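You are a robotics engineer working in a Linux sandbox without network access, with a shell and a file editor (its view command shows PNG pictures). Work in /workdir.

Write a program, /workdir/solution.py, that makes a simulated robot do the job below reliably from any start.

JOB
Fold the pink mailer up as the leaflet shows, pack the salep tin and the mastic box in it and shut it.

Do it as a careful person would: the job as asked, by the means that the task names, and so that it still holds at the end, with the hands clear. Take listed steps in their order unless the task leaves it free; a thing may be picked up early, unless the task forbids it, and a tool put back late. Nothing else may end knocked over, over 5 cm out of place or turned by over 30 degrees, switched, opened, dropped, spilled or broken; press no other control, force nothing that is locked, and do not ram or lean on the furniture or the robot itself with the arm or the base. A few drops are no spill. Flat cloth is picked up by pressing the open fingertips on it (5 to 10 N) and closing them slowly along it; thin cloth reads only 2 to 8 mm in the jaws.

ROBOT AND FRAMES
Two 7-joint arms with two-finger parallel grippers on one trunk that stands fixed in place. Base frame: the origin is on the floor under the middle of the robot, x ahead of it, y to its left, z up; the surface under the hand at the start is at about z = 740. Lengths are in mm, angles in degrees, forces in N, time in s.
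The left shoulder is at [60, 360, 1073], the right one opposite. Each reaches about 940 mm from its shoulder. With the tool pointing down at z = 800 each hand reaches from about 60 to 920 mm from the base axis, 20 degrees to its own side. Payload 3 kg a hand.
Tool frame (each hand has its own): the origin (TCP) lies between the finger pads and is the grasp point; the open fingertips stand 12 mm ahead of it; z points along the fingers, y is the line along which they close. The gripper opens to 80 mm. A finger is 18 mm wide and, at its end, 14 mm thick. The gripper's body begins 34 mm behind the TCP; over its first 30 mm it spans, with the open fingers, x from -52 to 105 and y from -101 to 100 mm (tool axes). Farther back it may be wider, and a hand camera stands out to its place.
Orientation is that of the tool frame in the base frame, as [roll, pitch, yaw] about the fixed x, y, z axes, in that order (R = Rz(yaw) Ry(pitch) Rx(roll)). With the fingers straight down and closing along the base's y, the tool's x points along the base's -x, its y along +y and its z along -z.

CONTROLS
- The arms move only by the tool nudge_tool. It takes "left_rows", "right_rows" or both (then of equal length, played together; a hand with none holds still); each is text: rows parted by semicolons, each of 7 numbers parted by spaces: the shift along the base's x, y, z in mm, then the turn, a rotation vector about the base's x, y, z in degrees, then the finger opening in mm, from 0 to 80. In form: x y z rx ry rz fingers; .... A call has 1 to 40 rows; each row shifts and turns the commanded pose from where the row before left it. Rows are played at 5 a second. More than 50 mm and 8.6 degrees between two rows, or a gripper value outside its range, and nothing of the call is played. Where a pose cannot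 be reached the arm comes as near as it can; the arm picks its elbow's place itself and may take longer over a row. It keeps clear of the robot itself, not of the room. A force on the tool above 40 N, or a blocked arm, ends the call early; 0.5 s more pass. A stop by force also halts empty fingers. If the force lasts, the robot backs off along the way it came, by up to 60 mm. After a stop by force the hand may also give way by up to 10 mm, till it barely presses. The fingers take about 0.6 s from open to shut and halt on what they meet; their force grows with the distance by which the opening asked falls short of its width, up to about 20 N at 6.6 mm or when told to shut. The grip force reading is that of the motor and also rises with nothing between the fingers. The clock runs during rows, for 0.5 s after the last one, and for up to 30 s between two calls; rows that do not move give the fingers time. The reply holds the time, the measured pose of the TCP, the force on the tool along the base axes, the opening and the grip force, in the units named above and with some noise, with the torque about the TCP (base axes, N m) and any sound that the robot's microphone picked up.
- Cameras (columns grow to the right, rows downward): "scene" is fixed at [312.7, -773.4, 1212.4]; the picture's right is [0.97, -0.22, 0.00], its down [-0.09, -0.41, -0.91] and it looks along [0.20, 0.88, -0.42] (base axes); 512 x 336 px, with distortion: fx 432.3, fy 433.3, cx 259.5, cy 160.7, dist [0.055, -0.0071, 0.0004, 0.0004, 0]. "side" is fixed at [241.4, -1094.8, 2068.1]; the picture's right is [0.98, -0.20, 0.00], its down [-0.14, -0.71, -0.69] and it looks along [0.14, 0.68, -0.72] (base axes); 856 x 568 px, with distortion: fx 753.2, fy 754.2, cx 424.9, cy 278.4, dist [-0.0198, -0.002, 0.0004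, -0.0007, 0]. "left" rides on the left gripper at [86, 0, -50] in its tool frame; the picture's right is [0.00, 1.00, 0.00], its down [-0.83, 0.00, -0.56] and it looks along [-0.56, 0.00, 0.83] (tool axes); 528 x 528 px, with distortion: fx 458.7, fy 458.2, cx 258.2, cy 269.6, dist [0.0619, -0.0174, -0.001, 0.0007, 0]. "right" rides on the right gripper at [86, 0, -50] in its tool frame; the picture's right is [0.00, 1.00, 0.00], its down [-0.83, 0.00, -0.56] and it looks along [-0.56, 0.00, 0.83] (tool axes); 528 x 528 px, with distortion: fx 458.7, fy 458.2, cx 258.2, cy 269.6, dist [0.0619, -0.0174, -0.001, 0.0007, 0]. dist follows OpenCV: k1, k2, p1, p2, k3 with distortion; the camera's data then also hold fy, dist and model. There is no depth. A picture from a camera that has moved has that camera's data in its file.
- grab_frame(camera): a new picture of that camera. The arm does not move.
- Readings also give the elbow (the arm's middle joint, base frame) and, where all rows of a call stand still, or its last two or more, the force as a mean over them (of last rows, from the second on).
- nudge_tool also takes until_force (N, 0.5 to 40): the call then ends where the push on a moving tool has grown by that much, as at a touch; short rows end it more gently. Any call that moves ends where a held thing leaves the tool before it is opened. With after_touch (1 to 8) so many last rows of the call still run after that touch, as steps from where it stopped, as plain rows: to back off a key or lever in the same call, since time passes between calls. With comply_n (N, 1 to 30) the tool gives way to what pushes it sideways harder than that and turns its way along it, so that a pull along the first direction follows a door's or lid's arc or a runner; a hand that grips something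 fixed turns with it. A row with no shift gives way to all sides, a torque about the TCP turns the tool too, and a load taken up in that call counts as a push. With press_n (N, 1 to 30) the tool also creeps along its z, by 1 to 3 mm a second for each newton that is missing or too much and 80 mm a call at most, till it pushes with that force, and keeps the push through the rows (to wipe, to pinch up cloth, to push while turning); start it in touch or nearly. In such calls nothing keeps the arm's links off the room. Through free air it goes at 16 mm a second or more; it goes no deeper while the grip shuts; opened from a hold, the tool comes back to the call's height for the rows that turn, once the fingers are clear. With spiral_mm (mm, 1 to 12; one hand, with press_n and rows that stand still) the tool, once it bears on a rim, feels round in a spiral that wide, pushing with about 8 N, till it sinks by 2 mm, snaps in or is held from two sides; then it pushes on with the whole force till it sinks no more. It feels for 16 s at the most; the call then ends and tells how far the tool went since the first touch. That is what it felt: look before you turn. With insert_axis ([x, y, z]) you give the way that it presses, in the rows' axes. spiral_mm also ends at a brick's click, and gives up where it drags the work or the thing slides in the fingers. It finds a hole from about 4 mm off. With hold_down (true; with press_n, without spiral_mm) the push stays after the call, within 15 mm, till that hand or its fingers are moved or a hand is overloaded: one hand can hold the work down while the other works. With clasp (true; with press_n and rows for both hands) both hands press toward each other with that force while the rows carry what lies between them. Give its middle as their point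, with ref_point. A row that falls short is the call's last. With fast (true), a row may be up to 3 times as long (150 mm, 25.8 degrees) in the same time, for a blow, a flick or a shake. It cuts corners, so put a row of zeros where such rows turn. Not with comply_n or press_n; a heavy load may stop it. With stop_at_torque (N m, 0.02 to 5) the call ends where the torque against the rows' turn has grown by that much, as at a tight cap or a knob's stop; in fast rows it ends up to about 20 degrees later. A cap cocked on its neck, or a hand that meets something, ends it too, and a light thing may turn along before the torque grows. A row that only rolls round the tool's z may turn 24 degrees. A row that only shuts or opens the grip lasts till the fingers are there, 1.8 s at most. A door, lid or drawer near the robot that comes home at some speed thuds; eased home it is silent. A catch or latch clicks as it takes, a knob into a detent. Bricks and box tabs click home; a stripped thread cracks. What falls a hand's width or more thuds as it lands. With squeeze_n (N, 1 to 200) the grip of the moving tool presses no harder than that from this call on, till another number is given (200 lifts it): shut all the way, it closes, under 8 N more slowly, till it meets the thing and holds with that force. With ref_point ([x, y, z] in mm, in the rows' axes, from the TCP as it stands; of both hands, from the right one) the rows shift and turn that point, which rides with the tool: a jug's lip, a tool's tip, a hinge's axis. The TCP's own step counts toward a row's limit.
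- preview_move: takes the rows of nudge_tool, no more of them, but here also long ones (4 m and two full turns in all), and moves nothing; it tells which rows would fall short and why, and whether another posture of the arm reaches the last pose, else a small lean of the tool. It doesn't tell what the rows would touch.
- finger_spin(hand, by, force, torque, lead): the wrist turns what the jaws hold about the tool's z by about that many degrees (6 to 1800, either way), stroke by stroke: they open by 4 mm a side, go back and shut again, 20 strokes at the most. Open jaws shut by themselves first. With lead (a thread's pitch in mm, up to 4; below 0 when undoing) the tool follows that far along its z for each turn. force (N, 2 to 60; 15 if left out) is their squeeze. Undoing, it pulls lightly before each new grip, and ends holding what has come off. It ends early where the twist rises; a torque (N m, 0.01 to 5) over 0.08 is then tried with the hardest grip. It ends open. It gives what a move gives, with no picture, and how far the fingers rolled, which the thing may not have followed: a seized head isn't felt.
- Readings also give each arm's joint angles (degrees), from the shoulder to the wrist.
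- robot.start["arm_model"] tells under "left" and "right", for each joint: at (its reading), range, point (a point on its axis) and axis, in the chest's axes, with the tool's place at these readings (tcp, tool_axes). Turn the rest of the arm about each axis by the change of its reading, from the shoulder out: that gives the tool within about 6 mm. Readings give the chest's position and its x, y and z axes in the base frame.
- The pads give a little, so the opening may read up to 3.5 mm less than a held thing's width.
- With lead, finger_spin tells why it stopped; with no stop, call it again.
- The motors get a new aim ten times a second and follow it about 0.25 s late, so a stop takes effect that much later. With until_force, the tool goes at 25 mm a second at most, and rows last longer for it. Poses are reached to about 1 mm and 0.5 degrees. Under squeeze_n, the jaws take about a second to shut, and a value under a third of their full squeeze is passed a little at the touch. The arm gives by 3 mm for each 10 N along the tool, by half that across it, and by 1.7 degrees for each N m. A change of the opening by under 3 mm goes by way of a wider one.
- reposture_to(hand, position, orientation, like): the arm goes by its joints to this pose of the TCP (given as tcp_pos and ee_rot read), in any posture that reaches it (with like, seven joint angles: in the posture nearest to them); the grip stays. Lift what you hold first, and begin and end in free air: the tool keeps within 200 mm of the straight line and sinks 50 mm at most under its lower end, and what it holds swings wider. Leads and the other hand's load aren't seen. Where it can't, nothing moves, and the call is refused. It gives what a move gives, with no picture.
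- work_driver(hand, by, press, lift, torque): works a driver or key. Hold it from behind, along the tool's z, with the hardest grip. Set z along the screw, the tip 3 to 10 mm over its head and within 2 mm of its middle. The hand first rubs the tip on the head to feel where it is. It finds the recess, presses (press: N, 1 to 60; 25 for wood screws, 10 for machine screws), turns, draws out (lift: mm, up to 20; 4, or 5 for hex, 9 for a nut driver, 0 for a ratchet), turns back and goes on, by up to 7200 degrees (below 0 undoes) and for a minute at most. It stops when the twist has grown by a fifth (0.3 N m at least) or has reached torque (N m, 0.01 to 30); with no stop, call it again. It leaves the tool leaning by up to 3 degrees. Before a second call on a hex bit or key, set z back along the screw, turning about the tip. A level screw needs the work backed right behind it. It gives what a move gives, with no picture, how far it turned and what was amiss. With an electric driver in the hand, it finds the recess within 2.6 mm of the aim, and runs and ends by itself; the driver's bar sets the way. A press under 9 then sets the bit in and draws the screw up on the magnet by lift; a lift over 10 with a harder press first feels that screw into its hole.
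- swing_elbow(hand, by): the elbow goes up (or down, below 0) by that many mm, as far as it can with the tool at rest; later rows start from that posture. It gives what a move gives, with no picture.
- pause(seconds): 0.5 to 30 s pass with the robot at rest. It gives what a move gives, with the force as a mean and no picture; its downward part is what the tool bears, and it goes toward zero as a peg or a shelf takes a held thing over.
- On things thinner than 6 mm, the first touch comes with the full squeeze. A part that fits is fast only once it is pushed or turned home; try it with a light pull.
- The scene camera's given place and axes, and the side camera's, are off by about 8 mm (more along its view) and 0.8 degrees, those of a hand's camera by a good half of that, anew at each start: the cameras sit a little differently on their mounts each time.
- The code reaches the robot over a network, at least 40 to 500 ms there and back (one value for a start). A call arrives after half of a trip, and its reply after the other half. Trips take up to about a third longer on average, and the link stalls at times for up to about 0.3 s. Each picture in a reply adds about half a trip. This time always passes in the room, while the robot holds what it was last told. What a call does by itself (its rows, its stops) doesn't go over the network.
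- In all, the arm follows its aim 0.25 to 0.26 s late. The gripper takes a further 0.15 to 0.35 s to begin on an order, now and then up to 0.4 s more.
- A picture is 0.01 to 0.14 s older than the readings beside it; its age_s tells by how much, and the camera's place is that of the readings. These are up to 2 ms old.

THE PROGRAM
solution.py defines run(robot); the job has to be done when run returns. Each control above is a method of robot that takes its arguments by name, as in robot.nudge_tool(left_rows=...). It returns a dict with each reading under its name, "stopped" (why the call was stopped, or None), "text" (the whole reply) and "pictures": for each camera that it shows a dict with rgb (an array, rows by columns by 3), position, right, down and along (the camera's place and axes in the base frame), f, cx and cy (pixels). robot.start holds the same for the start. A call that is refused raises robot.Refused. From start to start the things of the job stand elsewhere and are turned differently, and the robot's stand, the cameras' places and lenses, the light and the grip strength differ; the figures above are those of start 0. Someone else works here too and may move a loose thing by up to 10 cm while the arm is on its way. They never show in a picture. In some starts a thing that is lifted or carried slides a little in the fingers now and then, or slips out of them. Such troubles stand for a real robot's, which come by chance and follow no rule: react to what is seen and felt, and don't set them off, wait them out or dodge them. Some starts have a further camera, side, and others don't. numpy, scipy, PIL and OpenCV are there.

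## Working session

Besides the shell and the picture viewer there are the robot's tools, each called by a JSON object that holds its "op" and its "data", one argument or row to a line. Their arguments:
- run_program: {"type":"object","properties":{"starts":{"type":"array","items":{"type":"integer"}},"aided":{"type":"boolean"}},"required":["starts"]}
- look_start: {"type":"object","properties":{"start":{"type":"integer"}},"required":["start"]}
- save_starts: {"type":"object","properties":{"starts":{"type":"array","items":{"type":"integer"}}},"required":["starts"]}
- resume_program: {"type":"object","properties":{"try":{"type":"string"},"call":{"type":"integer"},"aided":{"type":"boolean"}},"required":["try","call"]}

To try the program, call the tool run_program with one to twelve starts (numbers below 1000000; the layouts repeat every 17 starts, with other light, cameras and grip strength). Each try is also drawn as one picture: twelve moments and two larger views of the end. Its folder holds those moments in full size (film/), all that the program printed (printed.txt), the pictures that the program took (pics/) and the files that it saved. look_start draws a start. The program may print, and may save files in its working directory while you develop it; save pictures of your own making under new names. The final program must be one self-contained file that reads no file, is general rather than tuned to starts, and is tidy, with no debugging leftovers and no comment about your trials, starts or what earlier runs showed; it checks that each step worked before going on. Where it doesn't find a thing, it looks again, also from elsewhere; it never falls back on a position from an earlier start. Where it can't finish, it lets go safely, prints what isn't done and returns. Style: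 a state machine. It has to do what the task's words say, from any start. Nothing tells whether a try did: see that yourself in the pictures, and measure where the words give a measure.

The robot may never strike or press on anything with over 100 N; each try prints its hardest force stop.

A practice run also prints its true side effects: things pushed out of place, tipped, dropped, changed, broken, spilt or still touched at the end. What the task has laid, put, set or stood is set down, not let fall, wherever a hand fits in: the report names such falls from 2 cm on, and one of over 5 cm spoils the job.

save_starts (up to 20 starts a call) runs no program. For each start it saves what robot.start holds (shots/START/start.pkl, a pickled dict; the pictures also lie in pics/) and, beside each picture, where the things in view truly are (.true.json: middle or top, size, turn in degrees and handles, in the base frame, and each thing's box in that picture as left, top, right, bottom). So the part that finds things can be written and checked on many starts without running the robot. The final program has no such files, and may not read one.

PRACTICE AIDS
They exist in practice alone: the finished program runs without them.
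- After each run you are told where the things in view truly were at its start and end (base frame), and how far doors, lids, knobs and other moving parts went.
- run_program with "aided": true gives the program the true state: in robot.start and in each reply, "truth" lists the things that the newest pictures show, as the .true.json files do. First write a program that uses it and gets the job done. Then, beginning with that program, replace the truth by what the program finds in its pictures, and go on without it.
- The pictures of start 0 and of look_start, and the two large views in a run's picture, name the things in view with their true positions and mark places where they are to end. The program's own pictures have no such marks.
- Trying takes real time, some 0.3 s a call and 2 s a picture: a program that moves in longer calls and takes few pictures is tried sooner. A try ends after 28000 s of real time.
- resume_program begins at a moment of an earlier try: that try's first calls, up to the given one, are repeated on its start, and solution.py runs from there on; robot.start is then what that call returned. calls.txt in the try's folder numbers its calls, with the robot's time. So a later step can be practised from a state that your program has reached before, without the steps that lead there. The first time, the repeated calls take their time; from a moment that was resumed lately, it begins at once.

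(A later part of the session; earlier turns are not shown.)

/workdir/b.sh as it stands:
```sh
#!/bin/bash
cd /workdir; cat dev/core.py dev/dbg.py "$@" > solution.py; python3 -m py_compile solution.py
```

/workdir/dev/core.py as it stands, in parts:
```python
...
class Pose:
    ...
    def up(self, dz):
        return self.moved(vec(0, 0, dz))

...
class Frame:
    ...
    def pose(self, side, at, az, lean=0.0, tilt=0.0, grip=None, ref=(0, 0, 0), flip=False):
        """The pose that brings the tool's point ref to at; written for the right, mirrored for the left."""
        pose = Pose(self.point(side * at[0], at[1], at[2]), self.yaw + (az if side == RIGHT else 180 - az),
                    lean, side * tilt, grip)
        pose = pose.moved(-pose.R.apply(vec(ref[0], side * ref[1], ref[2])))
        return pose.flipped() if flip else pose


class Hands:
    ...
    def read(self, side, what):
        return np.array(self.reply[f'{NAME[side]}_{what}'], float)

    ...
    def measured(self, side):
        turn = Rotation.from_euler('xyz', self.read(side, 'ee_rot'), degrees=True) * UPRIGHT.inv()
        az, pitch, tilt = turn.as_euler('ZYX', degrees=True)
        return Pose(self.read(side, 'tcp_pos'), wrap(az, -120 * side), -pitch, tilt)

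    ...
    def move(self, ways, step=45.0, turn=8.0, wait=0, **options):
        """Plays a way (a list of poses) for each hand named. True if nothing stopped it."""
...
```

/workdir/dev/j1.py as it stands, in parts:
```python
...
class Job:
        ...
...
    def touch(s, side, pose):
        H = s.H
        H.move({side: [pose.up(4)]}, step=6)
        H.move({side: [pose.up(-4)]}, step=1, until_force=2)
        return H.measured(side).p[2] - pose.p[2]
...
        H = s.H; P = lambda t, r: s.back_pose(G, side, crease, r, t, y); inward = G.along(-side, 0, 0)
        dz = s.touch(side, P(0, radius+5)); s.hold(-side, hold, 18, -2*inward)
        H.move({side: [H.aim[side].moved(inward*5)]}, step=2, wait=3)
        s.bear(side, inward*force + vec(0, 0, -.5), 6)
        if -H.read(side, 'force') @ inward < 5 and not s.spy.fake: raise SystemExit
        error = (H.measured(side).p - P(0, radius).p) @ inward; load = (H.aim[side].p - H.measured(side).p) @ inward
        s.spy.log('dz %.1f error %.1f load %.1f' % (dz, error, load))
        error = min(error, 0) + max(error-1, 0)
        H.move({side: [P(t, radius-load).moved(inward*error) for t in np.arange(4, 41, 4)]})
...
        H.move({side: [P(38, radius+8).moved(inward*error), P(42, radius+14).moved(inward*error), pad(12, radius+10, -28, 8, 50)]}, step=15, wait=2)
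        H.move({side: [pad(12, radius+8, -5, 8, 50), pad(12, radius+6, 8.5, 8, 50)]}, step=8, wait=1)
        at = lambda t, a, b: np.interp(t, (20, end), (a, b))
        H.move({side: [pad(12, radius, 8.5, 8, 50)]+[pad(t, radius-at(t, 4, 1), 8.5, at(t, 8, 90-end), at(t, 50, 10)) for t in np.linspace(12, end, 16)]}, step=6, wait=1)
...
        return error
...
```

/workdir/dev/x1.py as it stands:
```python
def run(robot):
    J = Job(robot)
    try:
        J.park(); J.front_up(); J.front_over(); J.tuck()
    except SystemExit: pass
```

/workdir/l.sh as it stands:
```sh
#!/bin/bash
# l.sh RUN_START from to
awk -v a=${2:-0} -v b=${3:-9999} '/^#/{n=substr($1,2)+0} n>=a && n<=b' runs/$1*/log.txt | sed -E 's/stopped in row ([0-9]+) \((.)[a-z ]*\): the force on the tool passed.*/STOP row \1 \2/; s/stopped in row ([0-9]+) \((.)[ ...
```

View /workdir/runs/036_start14/film.png

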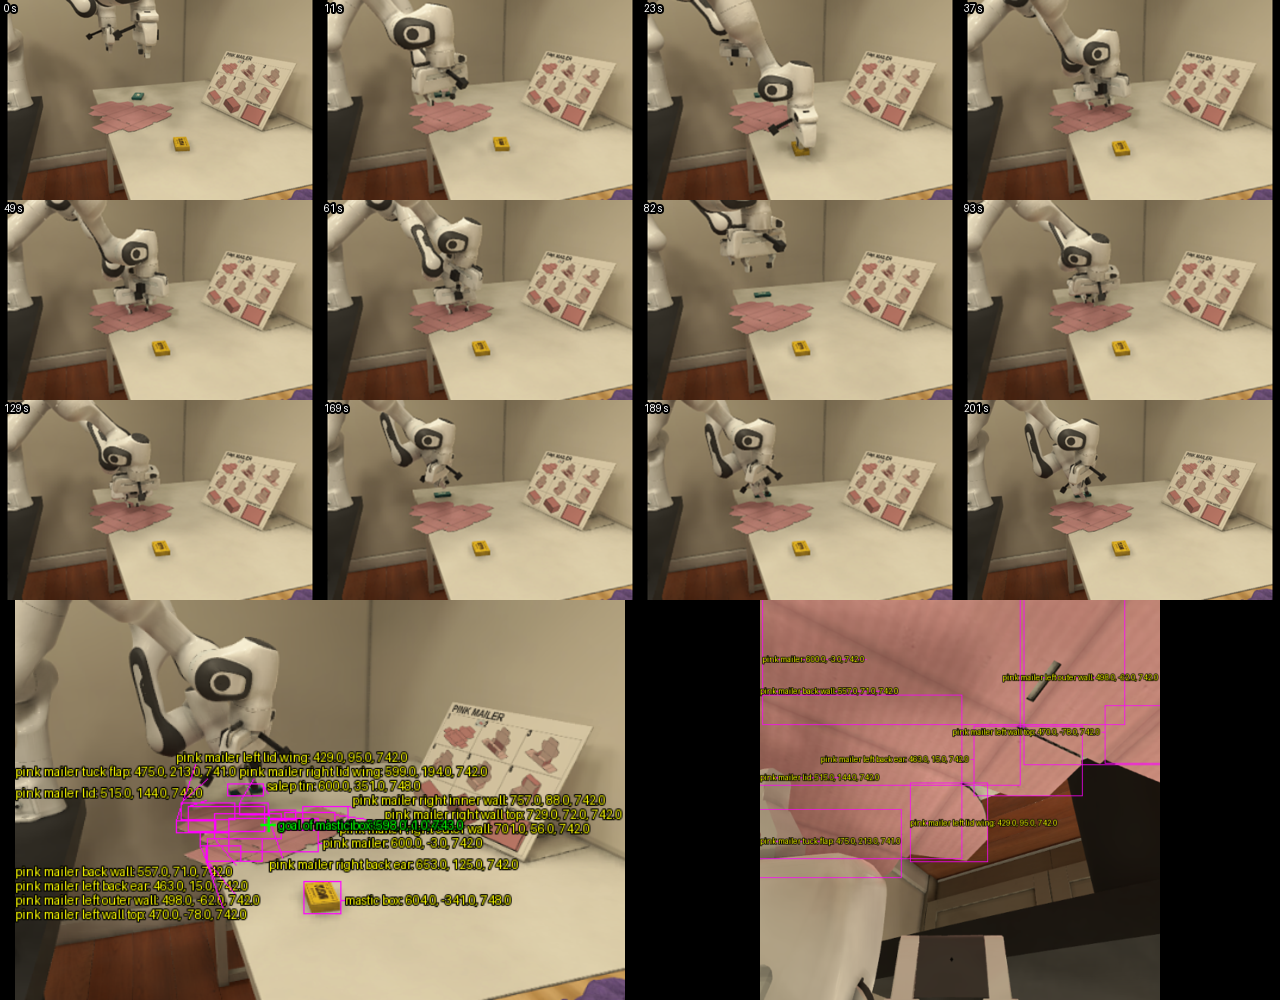

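```bash
cd /workdir; python3 - <<'EOF'
s = open('dev/j1.py').read()
a = s.index("    def touch(s"); b = s.index("    def lift(s")
s = s[:a] + '''    def touch(s, side, pose):
        H = s.H
        H.move({side: [pose.up(13), pose.up(6), pose.up(3), pose.up(1), pose.up(-.5)]}, step=12, wait=3)
        for i in range(6):
            if H.read(side, 'force')[2] > 1.5 or s.spy.fake: break
            H.move({side: [H.aim[side].up(-1)]}, wait=3)
        return H.measured(side).p[2] - pose.p[2]
''' + s[b:]
open('dev/j1.py','w').write(s)
EOF
./b.sh dev/j1.py dev/x1.py
```

```text
(no output)
```

{"op": "run_program", "data": {
  "starts": [12,2],
  "aided": true
}}

```text
start 12: the program ran to its end; ended at 50 s after 26 calls; force stops 1, the hardest at 40 N; side effects: parcel is still touched; picture: runs/037_start12/film.png
truly, at the start (base frame, mm): pink mailer middle [462.0, -149.0, 741.0], turned -94.0 degrees; salep tin middle [428.0, 313.0, 748.0], turned -166.0 degrees; pink mailer inside top [466.0, -149.0, 743.0], turned -94.0 degrees; mastic box middle [364.0, -468.0, 748.0], turned -57.0 degrees; pink mailer right wall top middle [452.0, -298.0, 741.0], turned to 0.0 degrees (shut 90.0, open 0.0); pink mailer right inner wall middle [450.0, -330.0, 741.0], turned to 0.0 degrees (shut 90.0, open 0.0); pink mailer right outer wall middle [454.0, -266.0, 741.0], turned to -0.0 degrees (shut 90.0, open 0.0); pink mailer right front ear middle [371.0, -253.0, 741.0], turned to -0.0 degrees (shut 90.0, open 0.0); pink mailer right back ear middle [539.0, -264.0, 741.0], turned to 0.0 degrees (shut 90.0, open 0.0); pink mailer front wall middle [377.0, -143.0, 741.0], turned to 0.0 degrees (shut 90.0, open 0.0); pink mailer back wall middle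 [548.0, -154.0, 741.0], turned to -0.0 degrees (shut 90.0, open 0.0); pink mailer right lid wing middle [626.0, -258.0, 741.0], turned to 0.0 degrees (shut 90.0, open 0.0); pink mailer lid middle [631.0, -160.0, 741.0], turned to -0.0 degrees (shut 90.0, open 0.0); pink mailer left lid wing middle [639.0, -62.0, 741.0], turned to 0.0 degrees (shut 90.0, open 0.0); pink mailer left front ear middle [386.0, -33.0, 741.0], turned to -0.0 degrees (shut 90.0, open 0.0); pink mailer left back ear middle [554.0, -45.0, 741.0], turned to 0.0 degrees (shut 90.0, open 0.0)
truly, at the end (base frame, mm): pink mailer middle [474.0, -148.0, 741.0], turned -89.0 degrees; salep tin middle [479.0, 349.0, 748.0], turned -180.0 degrees; pink mailer inside top [478.0, -148.0, 743.0], turned -89.0 degrees; mastic box middle [364.0, -468.0, 748.0], turned -57.0 degrees; pink mailer front wall middle [389.0, -150.0, 747.0], turned to 10.2 degrees (shut 90.0, open 0.0); pink mailer left outer wall middle [472.0, -31.0, 742.0], turned to 0.0 degrees (shut 90.0, open 0.0); pink mailer back wall middle [560.0, -146.0, 741.0], turned to -0.0 degrees (shut 90.0, open 0.0); pink mailer right front ear middle [393.0, -260.0, 746.0], turned to 0.0 degrees (shut 90.0, open 0.0); pink mailer left back ear middle [556.0, -37.0, 742.0], turned to 0.2 degrees (shut 90.0, open 0.0); pink mailer left wall top middle [471.0, 2.0, 742.0], turned to -0.0 degrees (shut 90.0, open 0.0); pink mailer left front ear middle [388.0, -40.0, 746.0], turned to 0.0 degrees (shut 90.0, open 0.0); pink mailer right outer wall middle [477.0, -266.0, 742.0], turned to 0.0 degrees (shut 90.0, open 0.0); pink mailer left inner wall middle [470.0, 33.0, 742.0], turned to -0.0 degrees (shut 90.0, open 0.0); pink mailer right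 wall top middle [477.0, -298.0, 742.0], turned to 0.0 degrees (shut 90.0, open 0.0); pink mailer lid middle [644.0, -145.0, 742.0], turned to 0.0 degrees (shut 90.0, open 0.0); pink mailer left lid wing middle [642.0, -46.0, 742.0], turned to 0.2 degrees (shut 90.0, open 0.0)
truly, parts that move: pink mailer right wall top turns from 90 (shut) to 0 (open) degrees: 0 at the start, 0 to 0 on the way, 0 at the end; pink mailer right inner wall turns from 90 (shut) to 0 (open) degrees: 0 at the start, 0 to 0 on the way, 0 at the end; pink mailer right outer wall turns from 90 (shut) to 0 (open) degrees: -0 at the start, -0 to -0 on the way, 0 at the end; pink mailer right front ear turns from 90 (shut) to 0 (open) degrees: -0 at the start, -0 to -0 on the way, 0 at the end; pink mailer right back ear turns from 90 (shut) to 0 (open) degrees: 0 at the start, 0 to 0 on the way, 0 at the end; pink mailer front wall turns from 90 (shut) to 0 (open) degrees: 0 at the start, 0 to 10.3 on the way, 10.2 at the end; pink mailer back wall turns from 90 (shut) to 0 (open) degrees: -0 at the start, -0 to -0 on the way, -0 at the end; pink mailer right lid wing turns from 90 (shut) to 0 (open) degrees: 0 at the start, 0 to 0 on the way, 0 at the end

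start 2: the program ran to its end; ended at 197 s after 69 calls; force stops 1, the hardest at 40 N; side effects: parcel is still touched; parcel flap is still touched; picture: runs/037_start2/film.png
truly, at the start (base frame, mm): pink mailer middle [635.0, 32.0, 741.0], turned 173.0 degrees; salep tin middle [743.0, 387.0, 748.0], turned 138.0 degrees; pink mailer inside top [635.0, 29.0, 743.0], turned 173.0 degrees; mastic box middle [591.0, -413.0, 748.0], turned -172.0 degrees; pink mailer tuck flap middle [605.0, -215.0, 741.0], turned to -0.0 degrees (shut 90.0, open 0.0); pink mailer lid middle [615.0, -136.0, 741.0], turned to -0.0 degrees (shut 90.0, open 0.0); pink mailer left lid wing middle [712.0, -149.0, 741.0], turned to 0.0 degrees (shut 90.0, open 0.0); pink mailer right lid wing middle [517.0, -125.0, 741.0], turned to 0.0 degrees (shut 90.0, open 0.0); pink mailer back wall middle [625.0, -53.0, 741.0], turned to -0.0 degrees (shut 90.0, open 0.0); pink mailer left back ear middle [734.0, -64.0, 741.0], turned to 0.0 degrees (shut 90.0, open 0.0); pink mailer right back ear middle [516.0, -38.0, 741.0], turned to 0.0 degrees (shut 90.0, open 0.0); pink mailer right front ear middle [536.0, 129.0, 741.0], turned to -0.0 degrees (shut 90.0, open 0.0); pink mailer front wall middle [645.0, 117.0, 741.0], turned to 0.0 degrees (shut 90.0, open 0.0); pink mailer left outer wall middle [752.0, 18.0, 741.0], turned to -0.0 degrees (shut 90.0, open 0.0); pink mailer left wall top middle [784.0, 14.0, 741.0], turned to 0.0 degrees (shut 90.0, open 0.0); pink mailer right outer wall middle [518.0, 47.0, 741.0], turned to -0.0 degrees (shut 90.0, open 0.0)
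truly, at the end (base frame, mm): pink mailer middle [603.0, 33.0, 741.0], turned -178.0 degrees; salep tin middle [743.0, 387.0, 748.0], turned 138.0 degrees; pink mailer inside top [603.0, 29.0, 743.0], turned -178.0 degrees; mastic box middle [591.0, -413.0, 748.0], turned -172.0 degrees; pink mailer tuck flap middle [609.0, -150.0, 840.0], turned to 110.1 degrees (shut 90.0, open 0.0); pink mailer front wall middle [601.0, 92.0, 770.0], turned to 84.0 degrees (shut 90.0, open 0.0); pink mailer lid middle [608.0, -122.0, 796.0], turned to 2.4 degrees (shut 90.0, open 0.0); pink mailer back wall middle [606.0, -49.0, 755.0], turned to 27.8 degrees (shut 90.0, open 0.0); pink mailer left lid wing middle [706.0, -120.0, 797.0], turned to 0.2 degrees (shut 90.0, open 0.0); pink mailer right outer wall middle [485.0, 29.0, 742.0], turned to 0.0 degrees (shut 90.0, open 0.0); pink mailer right front ear middle [491.0, 89.0, 769.0], turned to -0.5 degrees (shut 90.0, open 0.0); pink mailer left outer wall middle [720.0, 37.0, 742.0], turned to 0.0 degrees (shut 90.0, open 0.0); pink mailer left front ear middle [711.0, 96.0, 769.0], turned to -0.5 degrees (shut 90.0, open 0.0); pink mailer right back ear middle [496.0, -51.0, 755.0], turned to 0.8 degrees (shut 90.0, open 0.0); pink mailer left back ear middle [715.0, -45.0, 754.0], turned to 0.2 degrees (shut 90.0, open 0.0); pink mailer right lid wing middle [510.0, -126.0, 797.0], turned to 0.7 degrees (shut 90.0, open 0.0)
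truly, parts that move: pink mailer tuck flap turns from 90 (shut) to 0 (open) degrees: -0 at the start, -20.3 to 110.3 on the way, 110.1 at the end; pink mailer lid turns from 90 (shut) to 0 (open) degrees: -0 at the start, -0 to 11.6 on the way, 2.4 at the end; pink mailer left lid wing turns from 90 (shut) to 0 (open) degrees: 0 at the start, 0 to 0.2 on the way, 0.2 at the end; pink mailer right lid wing turns from 90 (shut) to 0 (open) degrees: 0 at the start, 0 to 1.1 on the way, 0.7 at the end; pink mailer back wall turns from 90 (shut) to 0 (open) degrees: -0 at the start, -0.1 to 86.5 on the way, 27.8 at the end; pink mailer left back ear turns from 90 (shut) to 0 (open) degrees: 0 at the start, 0 to 0.2 on the way, 0.2 at the end; pink mailer right back ear turns from 90 (shut) to 0 (open) degrees: 0 at the start, 0 to 0.9 on the way, 0.8 at the end; pink mailer right front ear turns from 90 (shut) to 0 (open) degrees: -0 at the start, -10.1 to -0 on the way, -0.5 at the end
```

```bash
cd /workdir; ./l.sh 037_start12 0 199 | grep -v -E "hold|touch|park|bear" | cut -c1-130; ./l.sh 037_start2 0 199 | tail -14 | cut -c1-130
```

```text
7 front_up L[-53.4 27.2 165.6] f[-0.4 -0.7 0.2] g70.0 R[44.2 -131.4 163.5] f[0.4 0.5 -0.1] g0 | m 462 -149 y-94 
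8 front_up L[-53.2 26.0 40.9] f[-0.4 0.6 0.4] g70.0 R[45.6 -132.5 36.7] f[-0.3 -1.0 -0.1] g0 | m 462 -149 y-94 
14 lift R[42.5 -129.4 12.6] f[0.6 -0.9 6.9] g0 | m 462 -149 y-94 
dz -0.3 error 5.2 load 4.0
21 lift R[39.2 -114.1 47.0] f[0.3 -0.1 -0.5] g0 | F=8 | m 466 -149 y-92 
22 lift R[40.7 -106.5 56.7] f[0.2 -0.2 -0.1] g50 | F=8 | m 466 -149 y-92 
23 lift R[40.8 -97.6 19.0] f[-0.4 0.3 0.1] g50 | F=8 | m 466 -149 y-92 
24 lift R[38.0 -94.5 26.2] f[-0.2 -0.8 0.9] g44 | F=10 | m 471 -148 y-90 STOP row 6 l
25 lift R[38.3 -81.6 54.1] f[-1.1 -0.6 -0.4] g9 | F=10 | m 474 -148 y-89 
26 lift R[38.7 -85.4 53.2] f[-0.4 0.6 0.5] g0 | F=10 | m 474 -148 y-89 
56 hold L[4.3 -19.0 17.0] f[0.5 0.8 3.3] g70 | F=84 T=70 | m 604 17 y-180 
57 bear L[5.2 -18.5 16.9] f[1.2 -3.5 10.0] g70 | F=84 T=71 | m 605 17 y-180 
58 bear L[5.2 -18.5 16.8] f[0.9 0.6 14.6] g70 | F=84 T=71 | m 605 17 y-180 
59 bear L[5.2 -18.5 16.8] f[2.2 -0.0 16.5] g70 | F=84 T=71 | m 605 17 y-180 
60 bear L[5.1 -18.5 16.7] f[3.1 -2.2 20.0] g70 | F=84 T=71 | m 605 17 y-180 
61 bear L[5.1 -18.5 16.8] f[-0.8 0.4 16.9] g70 | F=84 T=71 | m 605 17 y-180 
62 tuck R[-26.0 189.4 165.5] f[1.4 1.4 -1.4] g2 | F=84 B=37 LID=12 T=24 | m 605 17 y-179 
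63 tuck R[-25.9 66.3 216.3] f[-3.1 0.9 -1.3] g2 | F=84 B=86 LID=7 T=-20 | m 605 17 y-180 
64 tuck R[-25.5 179.0 177.1] f[3.1 2.1 2.6] g2 | F=84 B=47 LID=5 T=20 | m 605 17 y-179 
65 tuck R[-26.1 236.2 82.5] f[1.8 2.3 2.5] g2 | F=84 B=11 LID=2 T=58 | m 605 17 y-179 
66 tuck R[-26.6 234.7 86.9] f[1.0 6.6 2.7] g2 | F=84 B=12 LID=2 T=59 | m 605 18 y-179 
67 tuck R[-26.7 226.7 98.0] f[-0.4 13.0 3.7] g3 | F=84 B=15 LID=2 T=61 | m 605 19 y-179 
68 tuck R[-26.5 186.6 128.3] f[-1.5 11.3 7.3] g10 | F=84 B=22 LID=9 T=83 | m 605 19 y-179 
69 tuck R[-24.3 164.2 130.3] f[0.4 1.8 1.7] g0 | F=84 B=28 LID=2 T=110 | m 603 33 y-178 stopped in row 5 (right hand): the held th
```

```bash
cd /workdir; ls; ls dev; wc -l dev/*.py; cat dev/core.py
```

```text
__pycache__
b.sh
d.sh
dev
dry.py
gaps.py
l.sh
m.py
pics
runs
shots
solution.py
start0
t1.py
t10.py
t2.py
t3.py
t4.py
t5.py
t6.py
t7.py
t8.py
t9.py
core.py
dbg.py
e1.py
e2.py
e3.py
e4.py
e5.py
e6.py
e7.py
e8.py
e8b.py
e9.py
j1.py
lib.py
model.py
s1.py
s2.py
s3.py
vis.py
x1.py
x2.py
x3.py
x4.py
  151 dev/core.py
   43 dev/dbg.py
   16 dev/e1.py
   30 dev/e2.py
   13 dev/e3.py
   33 dev/e4.py
   40 dev/e5.py
   36 dev/e6.py
   34 dev/e7.py
   35 dev/e8.py
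   31 dev/e8b.py
   24 dev/e9.py
  123 dev/j1.py
   85 dev/lib.py
  144 dev/model.py
   57 dev/s1.py
   43 dev/s2.py
   65 dev/s3.py
   16 dev/vis.py
    5 dev/x1.py
   23 dev/x2.py
   19 dev/x3.py
    4 dev/x4.py
 1070 total
import time
from dataclasses import dataclass, replace

import cv2
import numpy as np
from scipy.spatial.transform import Rotation

TABLE = 740.0
LEFT, RIGHT = -1, 1
NAME = {LEFT: 'left', RIGHT: 'right'}
UPRIGHT = Rotation.from_euler('x', 180, degrees=True)
DOWN = [0, 0, -1]


def vec(*v):
    return np.array(v, float)


def sin(a):
    return np.sin(np.radians(a))


def cos(a):
    return np.cos(np.radians(a))


def wrap(a, middle=0.0):
    return (a - middle + 180) % 360 - 180 + middle


def attitude(az, lean, tilt):
    """The camera's side faces az; the fingers point towards it by lean and to its left by tilt."""
    return Rotation.from_euler('ZYX', [az, -lean, tilt], degrees=True) * UPRIGHT


@dataclass(frozen=True)
class Pose:
    p: np.ndarray
    az: float
    lean: float = 0.0
    tilt: float = 0.0
    grip: float = None

    @property
    def R(self):
        return attitude(self.az, self.lean, self.tilt)

    def moved(self, d):
        return replace(self, p=self.p + d)

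    def up(self, dz):
        return self.moved(vec(0, 0, dz))

    def opened(self, grip):
        return replace(self, grip=grip)

    def flipped(self):
        """The same places for the fingers, with the camera on the other side."""
        return replace(self, az=self.az + 180, lean=-self.lean, tilt=-self.tilt)


@dataclass(frozen=True)
class Frame:
    """A place on the table. In the mailer's, x runs along the long side and y towards the lid."""
    x: float
    y: float
    yaw: float

    def along(self, x, y, z=0.0):
        return vec(x * cos(self.yaw) - y * sin(self.yaw), x * sin(self.yaw) + y * cos(self.yaw), z)

    def point(self, x, y, z=0.0):
        return vec(self.x, self.y, TABLE) + self.along(x, y, z)

    def local(self, p):
        return Frame(0, 0, -self.yaw).along(*(p - vec(self.x, self.y, TABLE)))

    def pose(self, side, at, az, lean=0.0, tilt=0.0, grip=None, ref=(0, 0, 0), flip=False):
        """The pose that brings the tool's point ref to at; written for the right, mirrored for the left."""
        pose = Pose(self.point(side * at[0], at[1], at[2]), self.yaw + (az if side == RIGHT else 180 - az),
                    lean, side * tilt, grip)
        pose = pose.moved(-pose.R.apply(vec(ref[0], side * ref[1], ref[2])))
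        return pose.flipped() if flip else pose


class Hands:
    """Turns ways through poses into rows and keeps track of the commanded poses."""

    def __init__(self, robot):
        self.robot = robot
        self.reply = robot.start
        self.aim = {}
        for side in NAME:
            self.aim[side] = self.measured(side).opened(float(np.clip(round(self.opening(side)), 0, 80)))

    def read(self, side, what):
        return np.array(self.reply[f'{NAME[side]}_{what}'], float)

    def opening(self, side):
        return float(self.read(side, 'opening'))

    def measured(self, side):
        turn = Rotation.from_euler('xyz', self.read(side, 'ee_rot'), degrees=True) * UPRIGHT.inv()
        az, pitch, tilt = turn.as_euler('ZYX', degrees=True)
        return Pose(self.read(side, 'tcp_pos'), wrap(az, -120 * side), -pitch, tilt)

    def rows(self, side, way, step, turn):
        here, rows = self.aim[side], []
        for goal in way:
            goal = replace(goal, az=wrap(goal.az, -120 * side), grip=here.grip if goal.grip is None else goal.grip)
            shift = goal.p - here.p
            angles = vec(here.az, here.lean, here.tilt)
            swing = vec(goal.az, goal.lean, goal.tilt) - angles
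            n = int(max(1, np.ceil(np.linalg.norm(shift) / step - 1e-6), np.ceil(np.abs(swing).sum() / turn - 1e-6)))
            for i in range(n):
                before, after = attitude(*angles + swing * i / n), attitude(*angles + swing * (i + 1) / n)
                rows.append([*shift / n, *(after * before.inv()).as_rotvec(degrees=True), goal.grip])
            here = goal
        return rows, here

    def move(self, ways, step=45.0, turn=8.0, wait=0, **options):
        """Plays a way (a list of poses) for each hand named. True if nothing stopped it."""
        plans = {side: self.rows(side, way, step, turn) for side, way in ways.items()}
        n = max(len(rows) for rows, _ in plans.values()) + wait
        for rows, end in plans.values():
            rows += [[0] * 6 + [end.grip]] * (n - len(rows))
        for i in range(0, n, 40):
            text = {f'{NAME[side]}_rows': ';'.join(' '.join(f'{v:.3f}' for v in row) for row in rows[i:i + 40])
                    for side, (rows, _) in plans.items()}
            self.reply = self.robot.nudge_tool(**text, **options)
            if self.reply['stopped']:
                break
        for side, (_, end) in plans.items():
            if self.reply['stopped']:
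                end = self.measured(side).opened(end.grip)
            elif 'press_n' in options:
                axis = vec(*options['insert_axis']) if 'insert_axis' in options else self.aim[LEFT].p - self.aim[RIGHT].p
                axis = axis / np.linalg.norm(axis)
                end = end.moved(axis * (axis @ (self.measured(side).p - end.p)))
            self.aim[side] = end
        return not self.reply['stopped']

    def sync(self):
        for side in NAME:
            self.aim[side] = self.measured(side).opened(self.aim[side].grip)

    def press(self, sides, force, axis=DOWN, rows=5, **options):
        return self.move({side: [self.aim[side]] for side in sides}, wait=rows - 1, press_n=force,
                         insert_axis=list(map(float, axis)), **options)
```

```bash
cd /workdir; cat dev/dbg.py; cat dev/j1.py; cat dev/x1.py
```

```text
# ---- development only
import inspect
fm = lambda v: '['+' '.join('%.1f' % x for x in v)+']'
SHORT = {'front wall':'F','back wall':'B','lid':'LID','tuck flap':'T','left front ear':'lfe','right front ear':'rfe','left back ear':'lbe','right back ear':'rbe',
 'left outer wall':'lo','left wall top':'lt','left inner wall':'li','right outer wall':'ro','right wall top':'rt','right inner wall':'ri','left lid wing':'lw','right lid wing':'rw'}
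class Spy:
    def __init__(s, robot):
        s.robot = robot; s.start = robot.start; s.Refused = robot.Refused; s.n = 0; s.tr = {}; s.take(robot.start); s.tag = ''; s.fake = type(robot).__name__ == 'Fake'
    def log(s, *a):
        if type(s.robot).__name__ == 'Fake': print(*a)
        else:
            with open('log.txt', 'a') as f: print(*a, file=f)
    def take(s, r):
        s.fresh = set()
        for t in r.get('truth', []): s.tr[t['name']] = t; s.fresh.add(t['name'])
    def frame(s):
        m = s.tr['pink mailer']; yaw = m['yaw']
        ax = [t['axis'] for n, t in s.tr.items() if n in s.fresh and n.endswith(('front wall', 'back wall', 'outer wall'))]
        if ax: yaw += np.mean([0]+[(np.degrees(np.arctan2(a[1], a[0]))-yaw+45) % 90-45 for a in ax])
        return Frame(m['centre'][0], m['centre'][1], yaw)
    def expect(s, G=None, **angles):
        if type(s.robot).__name__ == "Fake": s.robot.expect(G, angles); s.take(s.robot.reply())
    def angle(s, k):
        return [s.tr.get('pink mailer '+n, {'now': 72})['now'] for n, v in SHORT.items() if v == k][0]
    def ang(s):
        m = s.tr.get('pink mailer')
        if not m: return ''
        return ' '.join('%s=%.0f' % (v, s.tr['pink mailer '+k]['now']) for k, v in SHORT.items() if 'pink mailer '+k in s.fresh and abs(s.tr['pink mailer '+k]['now']) >= 1) + \
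          ' | m %d %d %d y%d t%s' % (*m.get('centre'), m.get('yaw'), m.get('tilt'))
    def __getattr__(s, name):
        def call(**kw):
            r = getattr(s.robot, name)(**kw); s.n += 1; s.take(r); out = []
            fr = [f for f in inspect.stack(0)[1:] if f.function not in ('move', 'press', 'call', 'both', '<lambda>')][0]
            F = s.frame() if 'pink mailer' in s.tr else Frame(0, 0, 0)
            for h in ('left', 'right'):
                if h+'_rows' in kw or kw.get('hand') == h:
                    out.append('%s%s f%s g%.1f' % (h[0].upper(), fm(F.local(np.array(r[h+'_tcp_pos']))), fm(Frame(0,0,-F.yaw).along(*r[h+'_force'])), r[h+'_opening']))
            snd = [l[:170] for l in r['text'].split('\n') if not l.startswith(('left_', 'right_', 'chest', 'clock', 'stops so far')) and "joints allow" not in l] if name != 'grab_frame' else [kw['camera']]
            s.log('#%d %s:%d%s t=%.0f %s | %s %s' % (s.n, fr.function, fr.lineno, s.tag, r.get('clock', 0), ' '.join(out), s.ang(), ' / '.join(snd))); s.tag = ''
            if 'left_joint angles' in r and type(s.robot).__name__ != 'Fake':
                with open('q.txt', 'a') as f: print(s.n, *[v for h in ('left', 'right') for v in (*r[h+'_joint angles'], r[h+'_opening'])], file=f)
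            return r
        return call
INNER, OUTER = (-9, 0, 12.4), (9, 0, 12.4)
HALF_Y, HALF_X, WALL, BACK, LID, TUCK = 56.6, 88.3, 57.6, 57.8, 109.8, 51.3
EDGES = {(422,156):240,(657,-51):380,(635,32):450,(558,-9):305,(564,6):300,(547,-9):354,(534,-22):293,(586,116):293,(636,-12):390,(505,-98):300,(575,128):293,(477,75):307,(462,-149):248,(570,213):280,(600,-2):430,(599,77):353,(585,81):396}

def rim(crease, radius, angle, y=0, face=1.5):
    """A point of a flap's underside."""
    return (crease + radius*cos(angle) + face*sin(angle), y, 1.5 + radius*sin(angle) - face*cos(angle))

class Job:
    def __init__(s, robot):
        s.spy = Spy(robot); s.H = Hands(s.spy)
        M = s.spy.frame(); s.edge = EDGES[min(EDGES, key=lambda k: np.hypot(k[0]-M.x, k[1]-M.y))]
        s.cx = float(np.clip(s.edge+190, 480, 600)) if robot.start['clock'] < 1 else M.x
    def locate(s):
        s.M = s.spy.frame(); s.G = Frame(s.M.x, s.M.y, s.M.yaw+90)
    def rest(s, side): return Pose(vec(480, -330*side, TABLE+200), -60*side, grip=None)
    def park(s):
        H = s.H
        for name in ('salep tin', 'mastic box'):
            t = s.spy.tr[name]; x, y, _ = t['centre']; side = LEFT if y > 0 else RIGHT
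            if np.hypot(x-s.cx, y) > 370: continue
            az = min((t['yaw'], t['yaw']+180), key=lambda a: abs(wrap(a+90*side)))
            a = Pose(vec(x, y, TABLE+17), az, grip=80); b = Pose(vec(s.cx, -350*side, TABLE+17.5), 0 if abs(wrap(az)) < 90 else 180, grip=0)
            H.move({side: [a.up(150), a.up(30)], -side: [s.rest(-side)]}); H.move({side: [a]}, step=10)
            H.move({side: [a.opened(0)]}, wait=3)
            H.move({side: [a.opened(0).up(50), b.up(50), b.up(8), b]}, step=30, wait=1)
            H.move({side: [b.opened(80)]}, wait=2); H.move({side: [b.opened(80).up(120)]})
    def bear(s, side, push, tries=9):
        H = s.H
        for i in range(tries):
            miss = push + H.read(side, 'force')
            if np.linalg.norm(miss) < 1.5+.05*np.linalg.norm(push) or s.spy.fake: return True
            d = miss*.35
            if not H.move({side: [H.aim[side].moved(d*min(1, 4/np.linalg.norm(d)))]}, step=1.5, wait=3): return False
        return False
    def hold(s, side, pose, force, sideways=vec(0, 0, 0)):
        H = s.H
        H.move({side: [pose.up(17), pose.up(10), pose.up(6), pose.up(4), pose.up(2)]}, step=8, wait=3)
        return s.bear(side, vec(0, 0, -force)+sideways)
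    def back_pose(s, G, side, crease, r, t, y):
        return G.pose(side, rim(crease, r, t, y), 90, 0, -1, grip=0, ref=(0, -14, 12.4), flip=s.flip)
    def pinch_pose(s, G, side, crease, r, t, y, grip=0):
        return G.pose(side, rim(crease, r, t, y, 0), 90, 0, 90-t, grip=grip, flip=s.flip)
    def touch(s, side, pose):
        H = s.H
        H.move({side: [pose.up(13), pose.up(6), pose.up(3), pose.up(1), pose.up(-.5)]}, step=12, wait=3)
        for i in range(6):
            if H.read(side, 'force')[2] > 1.5 or s.spy.fake: break
            H.move({side: [H.aim[side].up(-1)]}, wait=3)
        return H.measured(side).p[2] - pose.p[2]
    def lift(s, G, side, crease, radius, y, hold, force=9, end=72):
        H = s.H; P = lambda t, r: s.back_pose(G, side, crease, r, t, y); inward = G.along(-side, 0, 0)
        dz = s.touch(side, P(0, radius+5)); s.hold(-side, hold, 18, -2*inward)
        H.move({side: [H.aim[side].moved(inward*5)]}, step=2, wait=3)
        s.bear(side, inward*force + vec(0, 0, -.5), 6)
        if -H.read(side, 'force') @ inward < 5 and not s.spy.fake: raise SystemExit
        error = (H.measured(side).p - P(0, radius).p) @ inward; load = (H.aim[side].p - H.measured(side).p) @ inward
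        s.spy.log('dz %.1f error %.1f load %.1f' % (dz, error, load))
        error = min(error, 0) + max(error-1, 0)
        H.move({side: [P(t, radius-load).moved(inward*error) for t in np.arange(4, 41, 4)]})
        pad = lambda t, r, depth, tilt, g: G.pose(side, rim(crease, r, t, y), 90, 0, tilt, grip=g, ref=(0, g/2, 12.4-depth), flip=s.flip).moved(inward*error)
        H.move({side: [P(38, radius+8).moved(inward*error), P(42, radius+14).moved(inward*error), pad(12, radius+10, -28, 8, 50)]}, step=15, wait=2)
        H.move({side: [pad(12, radius+8, -5, 8, 50), pad(12, radius+6, 8.5, 8, 50)]}, step=8, wait=1)
        at = lambda t, a, b: np.interp(t, (20, end), (a, b))
        H.move({side: [pad(12, radius, 8.5, 8, 50)]+[pad(t, radius-at(t, 4, 1), 8.5, at(t, 8, 90-end), at(t, 50, 10)) for t in np.linspace(12, end, 16)]}, step=6, wait=1)
        H.move({side: [pad(end, radius, 16, 90-end, 10)]}, step=4)
        H.move({side: [s.pinch_pose(G, side, crease, radius-3.6, end, y).moved(inward*error)]}, wait=3)
        return error
    def front_up(s):
        H = s.H; s.locate(); s.flip = False; M = s.M; bearing = np.degrees(np.arctan2(M.y, M.x))
        w = LEFT if cos(M.yaw-bearing) < 0 else RIGHT
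        G = Frame(M.x, M.y, M.yaw-90*w); u = np.clip(-w*wrap(G.yaw-bearing+90)/90, -1, 1); y = 35*np.sign(u)+10*u
        at = s.back_pose(G, w, HALF_Y, WALL+5, 0, y)
        hold = G.pose(-w, (28, -22*np.sign(u)-39*u, 0), -65*u, -28, grip=70, ref=OUTER)
        H.move({w: [at.up(150)], -w: [hold.up(150)]}); H.sync()
        H.move({w: [at.up(25)], -w: [hold.up(25)]}, wait=1)
        s.lift(G, w, HALF_Y, WALL, y, hold)
        s.spy.expect(F=72)
        if s.spy.angle('F') < 30: raise SystemExit
        H.move({-w: [hold.up(35), hold.up(200).moved(vec(0, 100*w, 0)), s.rest(-w)]})
        s.locate(); M = s.M; G = Frame(M.x, M.y, M.yaw-90*w)
        goal = Frame(s.cx, 50, 180); turn = wrap(goal.yaw - M.yaw, -60)
        pin = lambda k, g=0: s.pinch_pose(Frame(M.x+(goal.x-M.x)*min(1, 2*k), M.y+(goal.y-M.y)*k, G.yaw+turn*k), w, HALF_Y, 54, 72, y, g)
        H.move({w: [pin(k).up(7) for k in np.linspace(0, 1, 16)]+[pin(1).up(.5)]}, step=25, wait=1)
        s.spy.expect(goal, F=36)
        H.move({w: [pin(1, 70).moved(Frame(0, 0, G.yaw+turn).along(0, 0, 0))]}, wait=2)
        H.move({w: [pin(1, 70).up(90), s.rest(w)]})
    def front_over(s, angle=148):
        H = s.H; s.locate(); G = s.G
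        P = lambda t, r, lean: G.pose(LEFT, rim(HALF_Y, r, t), 0, lean, grip=30, ref=INNER)
        hold = G.pose(RIGHT, (68, 0, 0), 0, -25, grip=70, ref=OUTER); a = P(22, 50, -25).moved(G.along(-20, 0, 0))
        H.move({LEFT: [a.up(70)], RIGHT: [hold.up(100)]}); H.sync()
        H.move({LEFT: [a], RIGHT: [hold.up(25)]}, wait=1); s.hold(RIGHT, hold, 16)
        H.move({LEFT: [P(t, 48, -25) for t in np.linspace(25, angle, 20)]}, step=8, wait=2); s.spy.pause(seconds=30)
        H.move({LEFT: [P(t, 47, -20) for t in (130, 110, 90, 70)]+[P(70, 47, -20).moved(G.along(-20, 0, 50))]}, step=18)
        s.spy.expect(F=87)
        H.move({RIGHT: [hold.up(25), hold.up(100).moved(G.along(100, 0, 0))]})
    def tuck(s):
        H = s.H; s.locate(); G = s.G; cr = HALF_Y+BACK+LID; s.flip = True
        at = s.back_pose(G, RIGHT, cr, TUCK+5, 0, 28)
        hold = G.pose(LEFT, (-140, -28, 0), 0, -28, grip=70, ref=OUTER)
        H.move({RIGHT: [at.up(100)], LEFT: [H.aim[LEFT].up(40), hold.up(100)]}); H.sync()
        H.move({RIGHT: [at.up(25)], LEFT: [hold.up(25)]}, wait=1)
        e = s.lift(G, RIGHT, cr, TUCK, 28, hold)
        s.spy.expect(T=72)
        s.locate(); G = s.G
        base = G.pose(LEFT, (24, 0, 0), 0, -15, grip=70, ref=OUTER).moved(G.along(0, 0, 0))
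        base = G.pose(LEFT, (24, 0, 0), 0, -15, grip=70, ref=OUTER)
        H.move({LEFT: [hold.up(30), hold.up(60), base.up(75).moved(G.along(-4, 0, 0))]})
        H.move({LEFT: [base.up(22)]}, wait=1); s.hold(LEFT, base, 18)
        def grip(b, l, tau, g=0, slack=0):
            p = vec(HALF_Y, 1.5) + BACK*vec(cos(b), sin(b)) + (LID-slack)*vec(cos(b+l), sin(b+l)) + (TUCK-3.6)*vec(cos(tau), sin(tau))
            return G.pose(RIGHT, (p[0], 28, p[1]), 90, 0, 90-tau, grip=g, flip=True)
        for a, b in ((0, 45), (45, 92), (92, 50), (50, 12)):
            H.move({RIGHT: [grip(t, 0, 72) for t in np.linspace(a, b, 6)[1:]]}, step=20, wait=1); s.spy.expect(B=b, T=72-b)
        last = (16, -6)
        for b, l in ((30, -25), (50, -48), (90, -80), (120, -103), (143, -122)):
            if not H.move({RIGHT: [grip(*(vec(*last)+k*(vec(b, l)-vec(*last))), 72) for k in (.25, .5, .75, 1)]}, step=10, wait=1): raise SystemExit
            last = (b, l); s.spy.expect(B=b, LID=l, T=72-b-l)
        s.spy.pause(seconds=30)
        H.move({RIGHT: [grip(b, l, 72) for b, l in ((125, -108), (100, -87), (86, -74))]}, step=12, wait=1); s.spy.expect(B=75, LID=-66, T=60)
        H.move({RIGHT: [grip(86, -74, 72, 50)]}, wait=2)
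        H.move({RIGHT: [grip(86, -74, 72, 50).up(50)], LEFT: [base.up(90)]})
def run(robot):
    J = Job(robot)
    try:
        J.park(); J.front_up(); J.front_over(); J.tuck()
    except SystemExit: pass
```

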